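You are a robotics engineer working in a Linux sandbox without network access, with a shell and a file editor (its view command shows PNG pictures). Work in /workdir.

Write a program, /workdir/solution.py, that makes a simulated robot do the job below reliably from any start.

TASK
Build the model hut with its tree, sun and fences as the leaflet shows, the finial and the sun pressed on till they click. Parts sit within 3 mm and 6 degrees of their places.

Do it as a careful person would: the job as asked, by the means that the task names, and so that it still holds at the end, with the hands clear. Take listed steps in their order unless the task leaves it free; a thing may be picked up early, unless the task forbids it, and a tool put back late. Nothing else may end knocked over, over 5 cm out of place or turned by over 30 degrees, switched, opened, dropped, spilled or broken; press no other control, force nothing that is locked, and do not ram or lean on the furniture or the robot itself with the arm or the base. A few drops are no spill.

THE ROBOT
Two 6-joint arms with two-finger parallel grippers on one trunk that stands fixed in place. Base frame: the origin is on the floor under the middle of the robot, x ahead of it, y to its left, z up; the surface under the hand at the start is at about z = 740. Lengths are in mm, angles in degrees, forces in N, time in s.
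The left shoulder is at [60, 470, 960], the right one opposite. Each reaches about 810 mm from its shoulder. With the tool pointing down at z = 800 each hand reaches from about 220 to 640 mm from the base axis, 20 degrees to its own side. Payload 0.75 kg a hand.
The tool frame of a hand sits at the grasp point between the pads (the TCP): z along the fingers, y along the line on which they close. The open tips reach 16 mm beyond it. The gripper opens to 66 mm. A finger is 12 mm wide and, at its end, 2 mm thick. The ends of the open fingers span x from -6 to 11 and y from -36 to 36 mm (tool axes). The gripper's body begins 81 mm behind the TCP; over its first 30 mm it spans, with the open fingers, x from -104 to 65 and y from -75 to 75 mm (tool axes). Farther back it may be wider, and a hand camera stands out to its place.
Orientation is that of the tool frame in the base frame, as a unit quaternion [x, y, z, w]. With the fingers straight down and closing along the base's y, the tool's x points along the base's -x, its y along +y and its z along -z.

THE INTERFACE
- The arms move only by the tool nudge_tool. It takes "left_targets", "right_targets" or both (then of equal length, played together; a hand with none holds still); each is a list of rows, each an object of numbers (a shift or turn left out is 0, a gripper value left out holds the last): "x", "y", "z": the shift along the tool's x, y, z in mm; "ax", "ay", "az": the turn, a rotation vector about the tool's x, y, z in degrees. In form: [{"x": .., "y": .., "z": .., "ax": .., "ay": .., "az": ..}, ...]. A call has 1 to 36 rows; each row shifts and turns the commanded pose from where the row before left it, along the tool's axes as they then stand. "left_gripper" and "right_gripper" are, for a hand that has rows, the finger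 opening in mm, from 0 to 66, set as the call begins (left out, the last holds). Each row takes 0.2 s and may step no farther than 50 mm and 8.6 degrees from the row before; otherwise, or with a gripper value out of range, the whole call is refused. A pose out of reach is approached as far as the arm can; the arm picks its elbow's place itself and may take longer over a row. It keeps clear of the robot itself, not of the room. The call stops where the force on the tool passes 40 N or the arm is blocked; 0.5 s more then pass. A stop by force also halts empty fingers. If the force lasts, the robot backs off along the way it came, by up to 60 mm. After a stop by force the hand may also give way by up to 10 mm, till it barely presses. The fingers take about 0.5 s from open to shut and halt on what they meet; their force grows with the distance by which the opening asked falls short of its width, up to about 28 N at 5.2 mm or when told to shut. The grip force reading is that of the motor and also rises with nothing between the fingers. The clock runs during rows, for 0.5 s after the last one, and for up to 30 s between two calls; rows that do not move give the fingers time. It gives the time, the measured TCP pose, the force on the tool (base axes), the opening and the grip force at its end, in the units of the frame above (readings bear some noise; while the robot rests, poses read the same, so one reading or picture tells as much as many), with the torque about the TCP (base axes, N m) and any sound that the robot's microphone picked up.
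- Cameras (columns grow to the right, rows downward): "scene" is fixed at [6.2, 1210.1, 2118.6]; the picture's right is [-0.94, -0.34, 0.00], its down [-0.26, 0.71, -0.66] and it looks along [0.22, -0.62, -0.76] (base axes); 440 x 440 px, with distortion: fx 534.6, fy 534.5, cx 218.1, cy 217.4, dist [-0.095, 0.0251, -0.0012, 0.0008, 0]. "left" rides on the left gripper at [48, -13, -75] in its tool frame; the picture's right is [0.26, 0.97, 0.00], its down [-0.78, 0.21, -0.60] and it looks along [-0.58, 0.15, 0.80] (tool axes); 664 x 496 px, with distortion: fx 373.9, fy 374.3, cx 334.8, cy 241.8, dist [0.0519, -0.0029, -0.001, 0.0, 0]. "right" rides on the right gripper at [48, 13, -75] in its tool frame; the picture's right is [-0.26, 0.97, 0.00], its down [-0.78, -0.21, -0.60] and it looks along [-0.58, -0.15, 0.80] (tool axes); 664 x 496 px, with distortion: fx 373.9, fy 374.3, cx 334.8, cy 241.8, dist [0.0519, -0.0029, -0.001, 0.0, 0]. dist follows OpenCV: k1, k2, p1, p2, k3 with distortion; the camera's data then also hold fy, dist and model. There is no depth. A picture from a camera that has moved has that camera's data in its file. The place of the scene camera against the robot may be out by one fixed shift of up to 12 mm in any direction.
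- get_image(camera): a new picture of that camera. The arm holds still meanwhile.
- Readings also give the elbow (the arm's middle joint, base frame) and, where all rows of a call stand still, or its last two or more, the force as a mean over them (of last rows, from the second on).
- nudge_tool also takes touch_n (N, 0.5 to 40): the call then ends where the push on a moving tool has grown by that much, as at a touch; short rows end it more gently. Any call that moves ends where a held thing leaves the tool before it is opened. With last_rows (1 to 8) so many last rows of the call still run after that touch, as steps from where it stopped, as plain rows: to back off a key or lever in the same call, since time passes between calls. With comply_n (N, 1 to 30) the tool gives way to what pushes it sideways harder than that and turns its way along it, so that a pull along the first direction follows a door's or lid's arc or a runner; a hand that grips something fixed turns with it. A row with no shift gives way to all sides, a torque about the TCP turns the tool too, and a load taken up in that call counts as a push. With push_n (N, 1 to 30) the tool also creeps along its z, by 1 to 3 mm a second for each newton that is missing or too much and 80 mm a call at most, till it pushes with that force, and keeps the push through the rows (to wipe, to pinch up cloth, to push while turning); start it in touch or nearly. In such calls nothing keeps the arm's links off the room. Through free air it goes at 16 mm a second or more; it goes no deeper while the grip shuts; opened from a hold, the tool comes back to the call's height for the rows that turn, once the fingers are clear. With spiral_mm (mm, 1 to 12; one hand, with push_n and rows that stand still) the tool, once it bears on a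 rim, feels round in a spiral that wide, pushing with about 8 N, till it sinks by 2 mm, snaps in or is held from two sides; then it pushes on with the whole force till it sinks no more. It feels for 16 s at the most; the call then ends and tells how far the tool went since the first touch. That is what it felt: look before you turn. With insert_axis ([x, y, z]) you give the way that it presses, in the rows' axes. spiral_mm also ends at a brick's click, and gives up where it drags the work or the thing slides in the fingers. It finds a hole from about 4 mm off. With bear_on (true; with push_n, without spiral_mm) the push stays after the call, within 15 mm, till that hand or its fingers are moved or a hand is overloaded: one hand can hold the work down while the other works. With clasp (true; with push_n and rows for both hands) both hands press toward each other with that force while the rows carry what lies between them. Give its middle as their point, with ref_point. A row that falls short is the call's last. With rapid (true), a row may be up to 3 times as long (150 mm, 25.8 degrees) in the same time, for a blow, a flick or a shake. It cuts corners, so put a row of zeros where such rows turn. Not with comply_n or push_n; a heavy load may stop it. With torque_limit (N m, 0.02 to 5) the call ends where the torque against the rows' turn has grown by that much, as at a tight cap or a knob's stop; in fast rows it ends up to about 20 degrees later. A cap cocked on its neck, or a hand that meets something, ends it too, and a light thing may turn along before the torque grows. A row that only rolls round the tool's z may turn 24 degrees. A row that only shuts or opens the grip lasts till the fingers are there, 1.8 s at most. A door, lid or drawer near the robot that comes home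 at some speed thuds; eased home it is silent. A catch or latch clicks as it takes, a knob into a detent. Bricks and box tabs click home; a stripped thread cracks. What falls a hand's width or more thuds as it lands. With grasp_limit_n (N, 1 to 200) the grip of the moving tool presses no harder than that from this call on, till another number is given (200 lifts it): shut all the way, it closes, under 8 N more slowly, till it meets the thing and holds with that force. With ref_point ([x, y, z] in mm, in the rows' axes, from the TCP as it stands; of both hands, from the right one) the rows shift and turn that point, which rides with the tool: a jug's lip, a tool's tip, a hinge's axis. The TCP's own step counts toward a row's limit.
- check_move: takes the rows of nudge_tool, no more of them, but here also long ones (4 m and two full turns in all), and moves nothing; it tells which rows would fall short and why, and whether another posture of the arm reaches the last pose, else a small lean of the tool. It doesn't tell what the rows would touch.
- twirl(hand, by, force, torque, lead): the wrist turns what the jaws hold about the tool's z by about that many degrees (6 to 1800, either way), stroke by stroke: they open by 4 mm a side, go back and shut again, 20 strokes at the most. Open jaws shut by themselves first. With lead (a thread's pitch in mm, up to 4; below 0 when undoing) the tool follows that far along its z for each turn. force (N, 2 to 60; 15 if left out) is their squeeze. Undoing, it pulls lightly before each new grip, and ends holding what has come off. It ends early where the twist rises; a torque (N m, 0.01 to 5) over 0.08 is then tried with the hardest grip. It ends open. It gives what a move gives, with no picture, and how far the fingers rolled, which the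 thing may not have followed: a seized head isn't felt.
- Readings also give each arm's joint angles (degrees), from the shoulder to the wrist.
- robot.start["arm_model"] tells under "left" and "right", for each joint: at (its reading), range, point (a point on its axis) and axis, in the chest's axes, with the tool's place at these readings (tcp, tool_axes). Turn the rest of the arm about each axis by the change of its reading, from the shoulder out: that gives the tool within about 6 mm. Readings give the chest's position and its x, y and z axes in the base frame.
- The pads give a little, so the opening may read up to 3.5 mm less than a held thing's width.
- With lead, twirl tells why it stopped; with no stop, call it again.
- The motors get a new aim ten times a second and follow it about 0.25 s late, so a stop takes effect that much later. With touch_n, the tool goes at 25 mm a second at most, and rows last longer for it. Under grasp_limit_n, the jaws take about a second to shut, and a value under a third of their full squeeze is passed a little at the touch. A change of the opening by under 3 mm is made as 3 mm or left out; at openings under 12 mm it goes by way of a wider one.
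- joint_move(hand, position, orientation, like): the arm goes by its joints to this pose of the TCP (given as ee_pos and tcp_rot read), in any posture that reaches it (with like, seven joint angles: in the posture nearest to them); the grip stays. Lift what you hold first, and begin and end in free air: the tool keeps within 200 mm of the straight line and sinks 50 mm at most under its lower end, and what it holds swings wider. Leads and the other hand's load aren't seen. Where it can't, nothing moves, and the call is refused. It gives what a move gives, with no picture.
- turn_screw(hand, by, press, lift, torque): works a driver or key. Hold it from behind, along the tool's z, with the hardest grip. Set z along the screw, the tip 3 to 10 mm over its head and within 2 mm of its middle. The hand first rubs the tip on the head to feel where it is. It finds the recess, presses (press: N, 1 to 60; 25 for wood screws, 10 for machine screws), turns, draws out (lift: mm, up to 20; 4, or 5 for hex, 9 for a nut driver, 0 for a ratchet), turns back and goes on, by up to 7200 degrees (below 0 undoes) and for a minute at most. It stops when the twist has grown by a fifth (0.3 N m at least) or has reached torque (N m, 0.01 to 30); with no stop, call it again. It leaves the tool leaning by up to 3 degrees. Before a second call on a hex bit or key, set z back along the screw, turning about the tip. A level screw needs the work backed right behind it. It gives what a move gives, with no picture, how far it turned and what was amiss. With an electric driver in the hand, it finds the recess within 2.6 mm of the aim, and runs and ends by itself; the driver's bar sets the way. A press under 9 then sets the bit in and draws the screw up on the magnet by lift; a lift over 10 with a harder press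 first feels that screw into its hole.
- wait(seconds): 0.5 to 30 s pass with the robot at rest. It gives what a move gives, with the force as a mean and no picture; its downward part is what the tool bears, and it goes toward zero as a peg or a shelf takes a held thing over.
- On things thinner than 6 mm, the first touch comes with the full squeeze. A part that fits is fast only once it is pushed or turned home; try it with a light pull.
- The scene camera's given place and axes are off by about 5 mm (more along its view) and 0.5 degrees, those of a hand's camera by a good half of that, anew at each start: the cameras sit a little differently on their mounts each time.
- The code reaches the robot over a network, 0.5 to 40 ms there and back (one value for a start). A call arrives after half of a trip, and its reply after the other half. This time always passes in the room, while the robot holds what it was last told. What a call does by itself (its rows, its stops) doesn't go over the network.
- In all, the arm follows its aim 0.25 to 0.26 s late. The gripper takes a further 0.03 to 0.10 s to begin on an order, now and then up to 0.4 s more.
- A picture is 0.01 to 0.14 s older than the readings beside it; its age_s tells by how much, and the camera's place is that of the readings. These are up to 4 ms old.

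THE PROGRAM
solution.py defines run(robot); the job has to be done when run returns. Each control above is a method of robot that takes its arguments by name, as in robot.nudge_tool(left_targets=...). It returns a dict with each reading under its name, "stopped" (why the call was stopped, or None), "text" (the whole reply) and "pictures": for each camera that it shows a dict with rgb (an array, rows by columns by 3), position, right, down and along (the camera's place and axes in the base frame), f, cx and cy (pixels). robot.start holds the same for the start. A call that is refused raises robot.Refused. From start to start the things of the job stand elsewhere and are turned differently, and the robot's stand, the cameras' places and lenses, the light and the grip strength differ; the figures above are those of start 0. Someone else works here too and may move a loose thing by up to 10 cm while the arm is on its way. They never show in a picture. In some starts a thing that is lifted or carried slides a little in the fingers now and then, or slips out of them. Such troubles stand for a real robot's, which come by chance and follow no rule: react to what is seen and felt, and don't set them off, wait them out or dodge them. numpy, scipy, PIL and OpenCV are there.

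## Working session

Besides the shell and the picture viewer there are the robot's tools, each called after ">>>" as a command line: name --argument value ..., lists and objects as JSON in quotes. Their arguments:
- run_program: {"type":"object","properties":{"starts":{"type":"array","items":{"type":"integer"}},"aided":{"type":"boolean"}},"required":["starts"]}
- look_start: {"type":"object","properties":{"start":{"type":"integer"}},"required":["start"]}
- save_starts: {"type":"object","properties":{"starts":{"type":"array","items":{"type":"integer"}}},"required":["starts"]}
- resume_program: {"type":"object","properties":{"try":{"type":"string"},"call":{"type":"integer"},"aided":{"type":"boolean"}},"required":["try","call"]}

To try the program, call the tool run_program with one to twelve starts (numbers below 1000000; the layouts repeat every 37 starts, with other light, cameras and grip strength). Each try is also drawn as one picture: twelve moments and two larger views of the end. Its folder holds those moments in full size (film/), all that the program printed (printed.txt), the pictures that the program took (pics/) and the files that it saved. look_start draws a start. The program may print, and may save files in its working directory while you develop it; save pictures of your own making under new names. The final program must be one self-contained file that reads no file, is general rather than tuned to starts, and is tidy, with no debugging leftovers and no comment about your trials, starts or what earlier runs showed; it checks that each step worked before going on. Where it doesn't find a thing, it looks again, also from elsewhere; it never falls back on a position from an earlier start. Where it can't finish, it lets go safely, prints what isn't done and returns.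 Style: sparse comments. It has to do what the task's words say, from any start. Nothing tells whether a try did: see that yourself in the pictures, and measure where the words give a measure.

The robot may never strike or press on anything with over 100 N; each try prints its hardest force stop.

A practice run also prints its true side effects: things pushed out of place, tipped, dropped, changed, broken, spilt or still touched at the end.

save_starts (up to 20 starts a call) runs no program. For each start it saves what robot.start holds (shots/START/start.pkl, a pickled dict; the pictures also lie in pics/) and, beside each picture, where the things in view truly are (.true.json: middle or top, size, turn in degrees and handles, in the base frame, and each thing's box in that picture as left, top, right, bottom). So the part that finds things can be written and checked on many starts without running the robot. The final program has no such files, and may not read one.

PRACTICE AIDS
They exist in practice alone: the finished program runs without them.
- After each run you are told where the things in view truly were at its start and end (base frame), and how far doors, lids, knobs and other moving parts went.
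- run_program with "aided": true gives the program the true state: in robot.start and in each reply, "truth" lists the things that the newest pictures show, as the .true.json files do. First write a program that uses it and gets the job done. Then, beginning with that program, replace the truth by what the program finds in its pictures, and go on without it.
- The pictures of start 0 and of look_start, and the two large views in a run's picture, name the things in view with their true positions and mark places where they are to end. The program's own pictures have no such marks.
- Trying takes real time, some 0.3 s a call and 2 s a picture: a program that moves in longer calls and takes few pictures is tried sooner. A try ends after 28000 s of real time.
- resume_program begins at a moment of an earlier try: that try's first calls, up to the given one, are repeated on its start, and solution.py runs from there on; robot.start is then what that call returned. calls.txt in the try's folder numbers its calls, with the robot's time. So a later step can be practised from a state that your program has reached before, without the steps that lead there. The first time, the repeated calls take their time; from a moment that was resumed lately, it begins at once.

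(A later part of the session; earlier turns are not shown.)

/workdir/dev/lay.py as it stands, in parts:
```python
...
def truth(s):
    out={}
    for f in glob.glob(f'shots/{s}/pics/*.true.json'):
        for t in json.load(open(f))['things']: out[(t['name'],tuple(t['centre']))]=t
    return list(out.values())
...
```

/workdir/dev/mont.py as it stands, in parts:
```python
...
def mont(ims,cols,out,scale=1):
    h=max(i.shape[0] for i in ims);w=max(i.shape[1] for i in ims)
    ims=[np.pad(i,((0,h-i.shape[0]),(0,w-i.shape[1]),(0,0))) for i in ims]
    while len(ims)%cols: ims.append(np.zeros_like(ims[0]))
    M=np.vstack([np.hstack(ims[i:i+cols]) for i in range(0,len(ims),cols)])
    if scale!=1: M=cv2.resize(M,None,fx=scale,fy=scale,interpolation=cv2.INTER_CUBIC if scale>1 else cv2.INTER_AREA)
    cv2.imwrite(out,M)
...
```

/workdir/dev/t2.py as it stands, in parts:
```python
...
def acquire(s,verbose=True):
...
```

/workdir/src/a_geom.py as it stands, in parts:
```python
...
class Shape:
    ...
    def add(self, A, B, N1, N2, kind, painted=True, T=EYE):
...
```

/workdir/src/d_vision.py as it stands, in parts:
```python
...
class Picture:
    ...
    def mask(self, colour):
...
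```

```bash
cd /workdir && cat src/t_survey.py dev/lib.py dev/t2.py dev/lay.py dev/mont.py; ls v start0/pics shots/0 shots/0/pics runs/007_start5 runs/007_start5/pics
```

```text
import pickle
def view(arm, target, dist, yaw, tilt, roll=0):
    az = heading(np.array(target) - arm.shoulder)
    R = rz(az + yaw) @ ry(-tilt) @ DOWN @ rz(roll)
    a = unit(np.array([-0.5, 0.135 * arm.sign, 0.86]))
    return frame(np.array(target) - dist * (R @ a) - R @ arm.mount[:3, 3], R)
def run(robot):
    log = []; lag = []
    A = {s: Arm(s, robot, None) for s in ('left', 'right')}
    def go(a, T):
        q = a.joints(T)
        if q is None: print('skip', T[:3, 3]); return False
        a.sweep([q], rest=1); lag.append((a.side, a.q - q, a.band_middle.copy(), a.band_side.copy(), q)); return True
    def pic(a, tag):
        r = robot.get_image(camera=a.side)
        log.append(dict(cam=a.side, tag=tag, pic=r['pictures'][a.side], last={k: v for k, v in a.reply.items() if k != 'pictures'}))
    for s, a in A.items(): pic(a, 'start')
    go(A['right'], frame((300, -470, 1060), DOWN))
    a = A['left']
    for t, d, y, ti, r in (((470, 70, 760), 430, 0, -5, 0), ((470, 70, 760), 380, 0, 0, -45), ((470, 240, 760), 380, 0, -20, 30), ((470, 400, 760), 400, 0, -25, 0), ((470, 400, 760), 380, 0, -15, 60), ((470, 560, 760), 380, 0, -20, -40)):
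        if go(a, view(a, t, d, y, ti, r)): pic(a, 'L')
    go(a, frame((300, 470, 1060), DOWN))
    a = A['right']
    for t, d, y, ti, r in (((470, 70, 760), 400, 0, 20, 0), ((470, 70, 760), 340, 0, 25, 45), ((470, -100, 760), 380, 0, -10, -30), ((470, -270, 760), 400, 0, -25, 0), ((470, -270, 760), 380, 0, -15, -60), ((470, -430, 760), 380, 0, -20, 40)):
        if go(a, view(a, t, d, y, ti, r)): pic(a, 'R')
    # servo statistics
    rng = np.random.default_rng(0); rec = []
    for k in range(3):
        T = frame((400 + 30 * k, -300 + 130 * k, 960), rz(20 * k) @ ry(-10 * k) @ DOWN); go(a, raised(T, 40))
        for j in range(8):
            G = raised(T, -2 * j); a.line(G); rec.append(untwist(inv(G) @ a.pose()))
    np.set_printoptions(precision=1, suppress=True, linewidth=200)
    pickle.dump(log, open('log.pkl', 'wb')); pickle.dump((lag, rec), open('lag.pkl', 'wb'))
import sys,pickle,glob,time,os; sys.path.insert(0,'/workdir/dev')
from mont import mont
for f in sorted(glob.glob('/workdir/src/[a-s]_*.py')): exec(compile(open(f).read(),f,'exec'))
np.set_printoptions(precision=2,suppress=True,linewidth=200)
class Fake:
    def __init__(s,start): s.start=start
def overlay(w,pic,bodies=None,scale=1,crop=None):
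    im=cv2.resize(pic.rgb[:,:,::-1],None,fx=scale,fy=scale,interpolation=cv2.INTER_CUBIC)
    for b in (w.known() if bodies is None else bodies):
        for u,v in (w.marks(pic,b).uv+.5)*scale-.5: cv2.circle(im,(int(round(u*4)),int(round(v*4))),3,(255,0,255),-1,cv2.LINE_AA,2)
    return im if crop is None else im[crop[1]*scale:crop[3]*scale,crop[0]*scale:crop[2]*scale]
def names(sup): return ' '.join('%s:%.2f'%(b.kind.name,v) for b,v in sup.items())
def pose_str(T): return '%s yaw %.1f tilt %.1f'%(T[:3,3].round(1),heading(T[:3,0]),angle(T[:3,2],UP))
from lib import *
from lay import truth
def acquire(s,verbose=True):
    L=pickle.load(open(f'runs/007_start{s}/log.pkl','rb')); d=pickle.load(open(f'shots/{s}/start.pkl','rb'))
    st={**L[0]['last'],'pictures':{e['cam']:e['pic'] for e in L[:2]}}
    w=World(Fake(st)); PP={}
    for a in w.arms:
        P=[Picture(a,e['pic']) for e in L if e['cam']==a.side]; PP[a.side]=P
        c=np.vstack([p.table_colour() for p in P]); a.balance=np.median(c/c[:,1:2],0).astype(np.float32)
        f=[w.see_fingers(p) for p in P[:3]]
        if w.lawn.T is None: print('lawn',w.find_lawn(P[1:3]),pose_str(w.lawn.T))
        for p in P[1:4]: 
            r=w.update(p,[w.lawn]); verbose and print(names(r),end=' | ')
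        print('tray',f,w.find_tray(a.side,P))
        for p in P[1:]: 
            r=w.update(p,w.known()); verbose and print(names(r),end=' | ')
        if verbose: print('\n',a.par[:16])
    return w,PP
if __name__=='__main__':
  ims=[]
  for s in (5,8,15,17,29,34):
    t=time.time(); w,PP=acquire(s); T=truth(s)
    print(s,'time %.1f'%(time.time()-t),pose_str(w.lawn.T),[ (t['centre'],t['yaw']) for t in T if 'lawn' in t['name']], [pose_str(b.T) for b in w.trays.values()])
    for b,(k,side,at,yaw) in zip(w.parts,PACKING): w.put(b,w.trays[side].T@frame(at,rz(yaw)),np.zeros(6))
    ims.append(overlay(w,PP['right'][-3 if s%2 else -2]))
  mont(ims,3,'v/a.png')
import sys,json,pickle,glob; sys.path.insert(0,'dev')
from core0 import *
def truth(s):
    out={}
    for f in glob.glob(f'shots/{s}/pics/*.true.json'):
        for t in json.load(open(f))['things']: out[(t['name'],tuple(t['centre']))]=t
    return list(out.values())
if __name__=='__main__':
    ims=[]
    for s in range(37):
        T=truth(s); g=lambda n:[t for t in T if n in t['name']]
        l=g('lawn')[0]; W=g(' wall'); 
        im=np.full((300,260,3),255,np.uint8); px=lambda P:np.int32(np.c_[(620-P[:,1])*.22,(760-P[:,0])*.22]*8)
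        def poly(P,c): cv2.polylines(im,[px(P)],True,c,1,cv2.LINE_AA,3)
        TL=frame(l['centre'],rz(l['yaw']))
        f=lambda T,p:carry(T,np.c_[p,np.zeros(len(p))])
        poly(f(TL,rect(300,200)),(0,150,0)); poly(f(TL,rect(104,104,-22,18)),(0,150,0)); poly(f(TL,rect(174,6,-22,-80)),(0,0,0)); poly(f(TL,circle(9,108,40)),(0,80,120)); poly(f(TL,circle(6,-128,72)),(255,0,0))
        d=(g('door') or g('window'))[0]; Tt=frame(d['centre'],rz(d['yaw']+90))@frame((-30,-55 if 'door' in d['name'] else 55,0)); poly(f(Tt,rect(300,250)),(0,150,255))
        for t in T:
            if 'roof' in t['name'] or 'tree' in t['name'] or 'sun' in t['name'] or 'finial' in t['name']: poly(f(frame(t['centre']),circle(t['size'][0]/2)),(0,0,255) if 'roof' in t['name'] else (0,150,0))
        lr=g('large roof'); mr=g('medium')
        if lr: poly(f(frame(lr[0]['centre'],rz(lr[0]['yaw']+90))@frame((-74.6,-46.6,0)),rect(300,250)),(0,150,255))
        for y in (470,-470): poly(f(frame((60,y,0)),circle(570,n=90)),(200,200,200))
        cv2.putText(im,str(s),(2,14),0,.5,(0,0,0)); ims.append(im[:130])
        tr=g('trunk'); lr=g('large roof'); mr=g('medium')
        if s>15: print(s,'lawn',l['centre'][:2],l['yaw'],'tray',Tt[:2,3].round(),d['yaw']+90,'L',lr and (lr[0]['centre'],lr[0]['yaw']),'M',mr and mr[0]['centre'],'K',tr and tr[0]['centre'][:2])
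    from mont import mont
    mont(ims,5,'v/a.png',1.5)
import sys,pickle,numpy as np,cv2
def mont(ims,cols,out,scale=1):
    h=max(i.shape[0] for i in ims);w=max(i.shape[1] for i in ims)
    ims=[np.pad(i,((0,h-i.shape[0]),(0,w-i.shape[1]),(0,0))) for i in ims]
    while len(ims)%cols: ims.append(np.zeros_like(ims[0]))
    M=np.vstack([np.hstack(ims[i:i+cols]) for i in range(0,len(ims),cols)])
    if scale!=1: M=cv2.resize(M,None,fx=scale,fy=scale,interpolation=cv2.INTER_CUBIC if scale>1 else cv2.INTER_AREA)
    cv2.imwrite(out,M)
if __name__=='__main__':
    L=pickle.load(open(sys.argv[1]+'/log.pkl','rb'))
    if len(sys.argv)==2:
        print([(i,e['tag']) for i,e in enumerate(L)]); sys.exit()
    ims=[]
    for i in sys.argv[2].split(','):
        im=L[int(i)]['pic']['rgb'][:,:,::-1].copy(); cv2.putText(im,i,(5,20),0,0.7,(0,0,255),2); ims.append(im)
    mont(ims,int(sys.argv[3]) if len(sys.argv)>3 else 3,'v/a.png',float(sys.argv[4]) if len(sys.argv)>4 else 1)
runs/007_start5:
calls.txt
film
film.png
lag.pkl
log.pkl
pics
printed.txt
solution.py

runs/007_start5/pics:
000_left.json
000_left.png
000_right.json
000_right.png
000_scene.json
000_scene.png
001_left.json
001_left.png
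002_right.json
002_right.png
006_left.json
006_left.png
008_left.json
008_left.png
011_left.json
011_left.png
013_left.json
013_left.png
016_left.json
016_left.png
018_left.json
018_left.png
022_right.json
022_right.png
025_right.json
025_right.png
027_right.json
027_right.png
030_right.json
030_right.png
032_right.json
032_right.png

shots/0:
pics
start.pkl

shots/0/pics:
000_left.json
000_left.png
000_left.true.json
000_right.json
000_right.png
000_right.true.json
000_scene.json
000_scene.png
000_scene.true.json

start0/pics:
000_left.json
000_left.png
000_right.json
000_right.png
000_scene.json
000_scene.png

v:
a.png
scene0.png
scene1.png
scene2.png
```

View /workdir/start0/pics/000_scene.png

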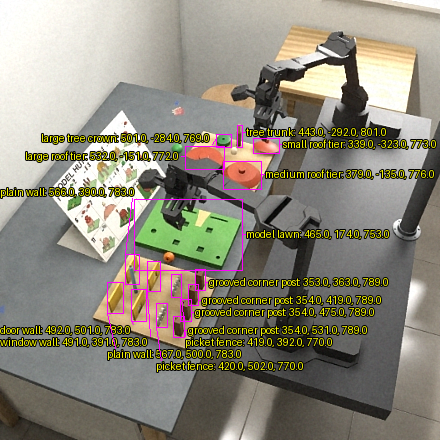

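View /workdir/v/a.png

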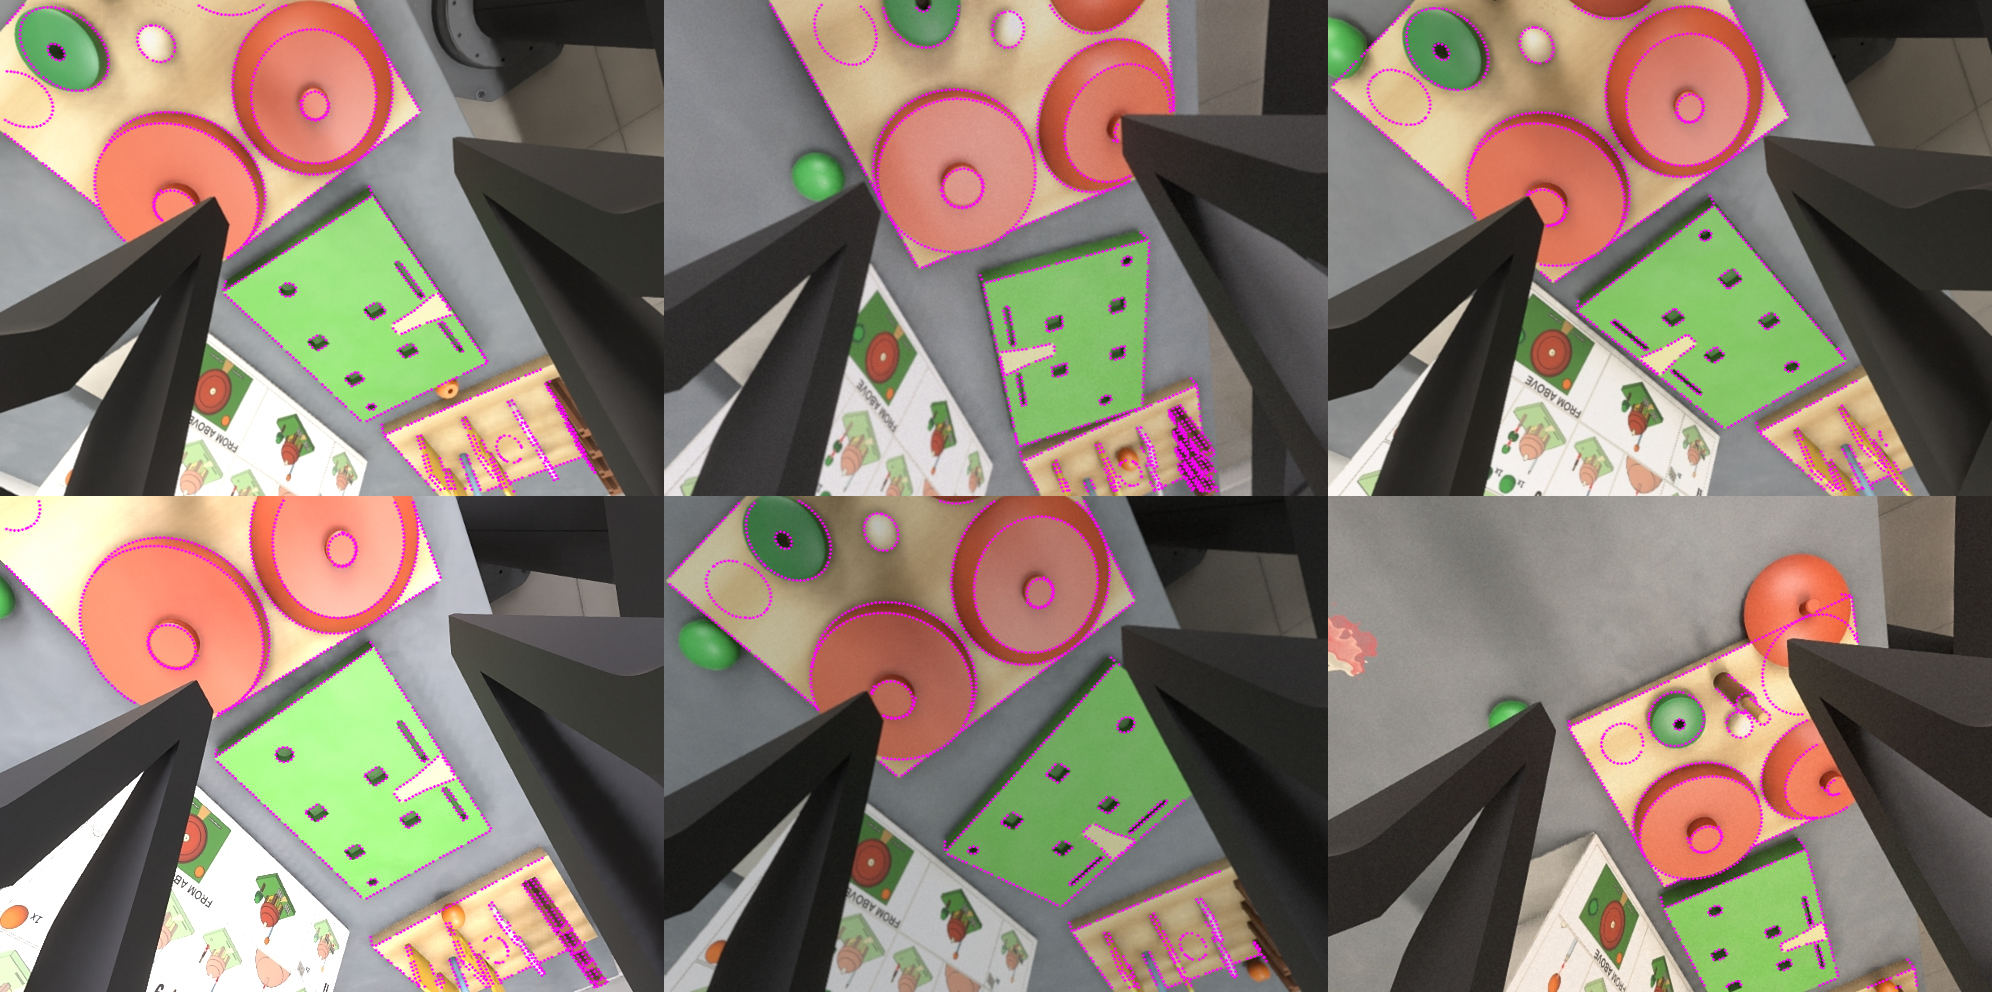

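```bash
cd /workdir && cat > dev/q.py <<'E'
from lib import *
from lay import truth
seen=set()
for s in range(37):
    T=truth(s)
    for t in T:
        if t['name'] not in seen: seen.add(t['name']); print(t)
for s in range(37):
    for t in truth(s):
        if 'sun' in t['name'] or 'small tree' in t['name']: print(s,{k:v for k,v in t.items() if k not in('box',)})
E
python dev/q.py | cut -c1-220; cat runs/007_start5/printed.txt | head; head -c 600 runs/007_start5/calls.txt
```

```text
{'name': 'model lawn', 'centre': [465.0, 174.0, 753.0], 'size': [300.0, 200.0, 26.0], 'yaw': 0.0, 'tilt': 0, 'foot_top_z': [740.0, 766.0], 'box': [7, -22, 276, 228]}
{'name': 'grooved corner post', 'centre': [354.0, 531.0, 789.0], 'size': [20.0, 20.0, 82.0], 'yaw': -90.0, 'tilt': 0, 'foot_top_z': [748.0, 830.0], 'box': [576, 2, 681, 62]}
{'name': 'door wall', 'centre': [492.0, 501.0, 783.0], 'size': [73.0, 6.0, 69.0], 'yaw': -90.0, 'tilt': 0, 'foot_top_z': [748.0, 817.0], 'box': [445, 161, 536, 214]}
{'name': 'window wall', 'centre': [491.0, 391.0, 783.0], 'size': [73.0, 6.0, 69.0], 'yaw': -90.0, 'tilt': 0, 'foot_top_z': [748.0, 817.0], 'box': [337, 137, 418, 187]}
{'name': 'plain wall', 'centre': [567.0, 500.0, 783.0], 'size': [73.0, 6.0, 69.0], 'yaw': -90.0, 'tilt': 0, 'foot_top_z': [748.0, 817.0], 'box': [429, 224, 455, 266]}
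{'name': 'picket fence', 'centre': [420.0, 502.0, 770.0], 'size': [62.0, 6.0, 45.0], 'yaw': -90.0, 'tilt': 0, 'foot_top_z': [748.0, 793.0], 'box': [481, 88, 566, 126]}
{'name': 'large roof tier', 'centre': [532.0, -151.0, 772.0], 'size': [152.0, 152.0, 45.0], 'yaw': -93.0, 'tilt': 0, 'foot_top_z': [750.0, 795.0]}
{'name': 'medium roof tier', 'centre': [379.0, -135.0, 776.0], 'size': [141.0, 141.0, 37.0], 'yaw': -93.0, 'tilt': 0, 'foot_top_z': [758.0, 795.0]}
{'name': 'small roof tier', 'centre': [339.0, -323.0, 773.0], 'size': [103.0, 103.0, 35.0], 'yaw': -145.0, 'tilt': 18, 'foot_top_z': [733.0, 812.0]}
{'name': 'tree trunk', 'centre': [443.0, -292.0, 801.0], 'size': [18.0, 18.0, 111.0], 'yaw': -93.0, 'tilt': 0, 'foot_top_z': [746.0, 857.0]}
{'name': 'large tree crown', 'centre': [501.0, -284.0, 769.0], 'size': [56.0, 56.0, 22.0], 'yaw': -93.0, 'tilt': 0, 'foot_top_z': [758.0, 780.0]}
{'name': 'small tree crown', 'centre': [600.0, -341.0, 753.0], 'size': [42.0, 42.0, 27.0], 'yaw': -178.0, 'tilt': 0, 'foot_top_z': [740.0, 767.0]}
8 {'name': 'small tree crown', 'centre': [600.0, -341.0, 753.0], 'size': [42.0, 42.0, 27.0], 'yaw': -178.0, 'tilt': 0, 'foot_top_z': [740.0, 767.0]}
15 {'name': 'small tree crown', 'centre': [589.0, -356.0, 762.0], 'size': [42.0, 42.0, 27.0], 'yaw': -163.0, 'tilt': 47, 'foot_top_z': [733.0, 792.0]}
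16 {'name': 'small tree crown', 'centre': [655.0, -405.0, 753.0], 'size': [42.0, 42.0, 27.0], 'yaw': 20.0, 'tilt': 0, 'foot_top_z': [740.0, 767.0]}
skip [ 431.05570276 -243.45914438 1067.61223884]
1 0.0 s get_image
2 0.1 s get_image
3 3.4 s nudge_tool
4 6.1 s nudge_tool
5 6.1 s get_image
6 8.8 s nudge_tool
7 8.8 s get_image
8 12.6 s nudge_tool
9 12.6 s get_image
10 15.1 s nudge_tool
11 15.1 s get_image
12 18.4 s nudge_tool
13 18.4 s get_image
14 23.2 s nudge_tool
15 23.2 s get_image
16 26.1 s nudge_tool
17 29.4 s nudge_tool
18 29.4 s get_image
19 32.1 s nudge_tool
20 32.1 s get_image
21 36.1 s nudge_tool
22 36.1 s get_image
23 38.4 s nudge_tool
24 38.4 s get_image
25 43.1 s nudge_tool
26 43.1 s get_image
27 45.5 s nudge_tool
28 46.8 s nudge_tool
29 47.5 s nudge_tool
30 48.2 s nudge_tool
```

```bash
cd /workdir && cat > dev/q2.py <<'E'
from lib import *
from t2 import acquire
ims=[]
for s in (5,8,15,17,29,34):
    w,PP=acquire(s,False); c=[]
    for p in PP['left']+PP['right']:
        m=cv2.morphologyEx(p.mask('orange'),cv2.MORPH_OPEN,np.ones((7,7),np.uint8))
        n,l,st,ce=cv2.connectedComponentsWithStats(m)
        for k in range(1,n):
            if st[k,4]>300 and st[k,2]<90 and st[k,3]<90 and st[k,4]>.55*st[k,2]*st[k,3]: c.append((st[k,4],p,ce[k]))
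    c.sort(key=lambda x:-x[0])
    for a,p,ce in (c+c[-1:]*5)[:6]:
        ims.append(cv2.resize(cv2.getRectSubPix(np.ascontiguousarray(p.rgb[:,:,::-1]),(80,80),tuple(map(float,ce))),None,fx=2.5,fy=2.5,interpolation=cv2.INTER_CUBIC))
mont(ims,6,'v/a.png')
E
python dev/q2.py >/dev/null && echo ok
```

```text
ok
```

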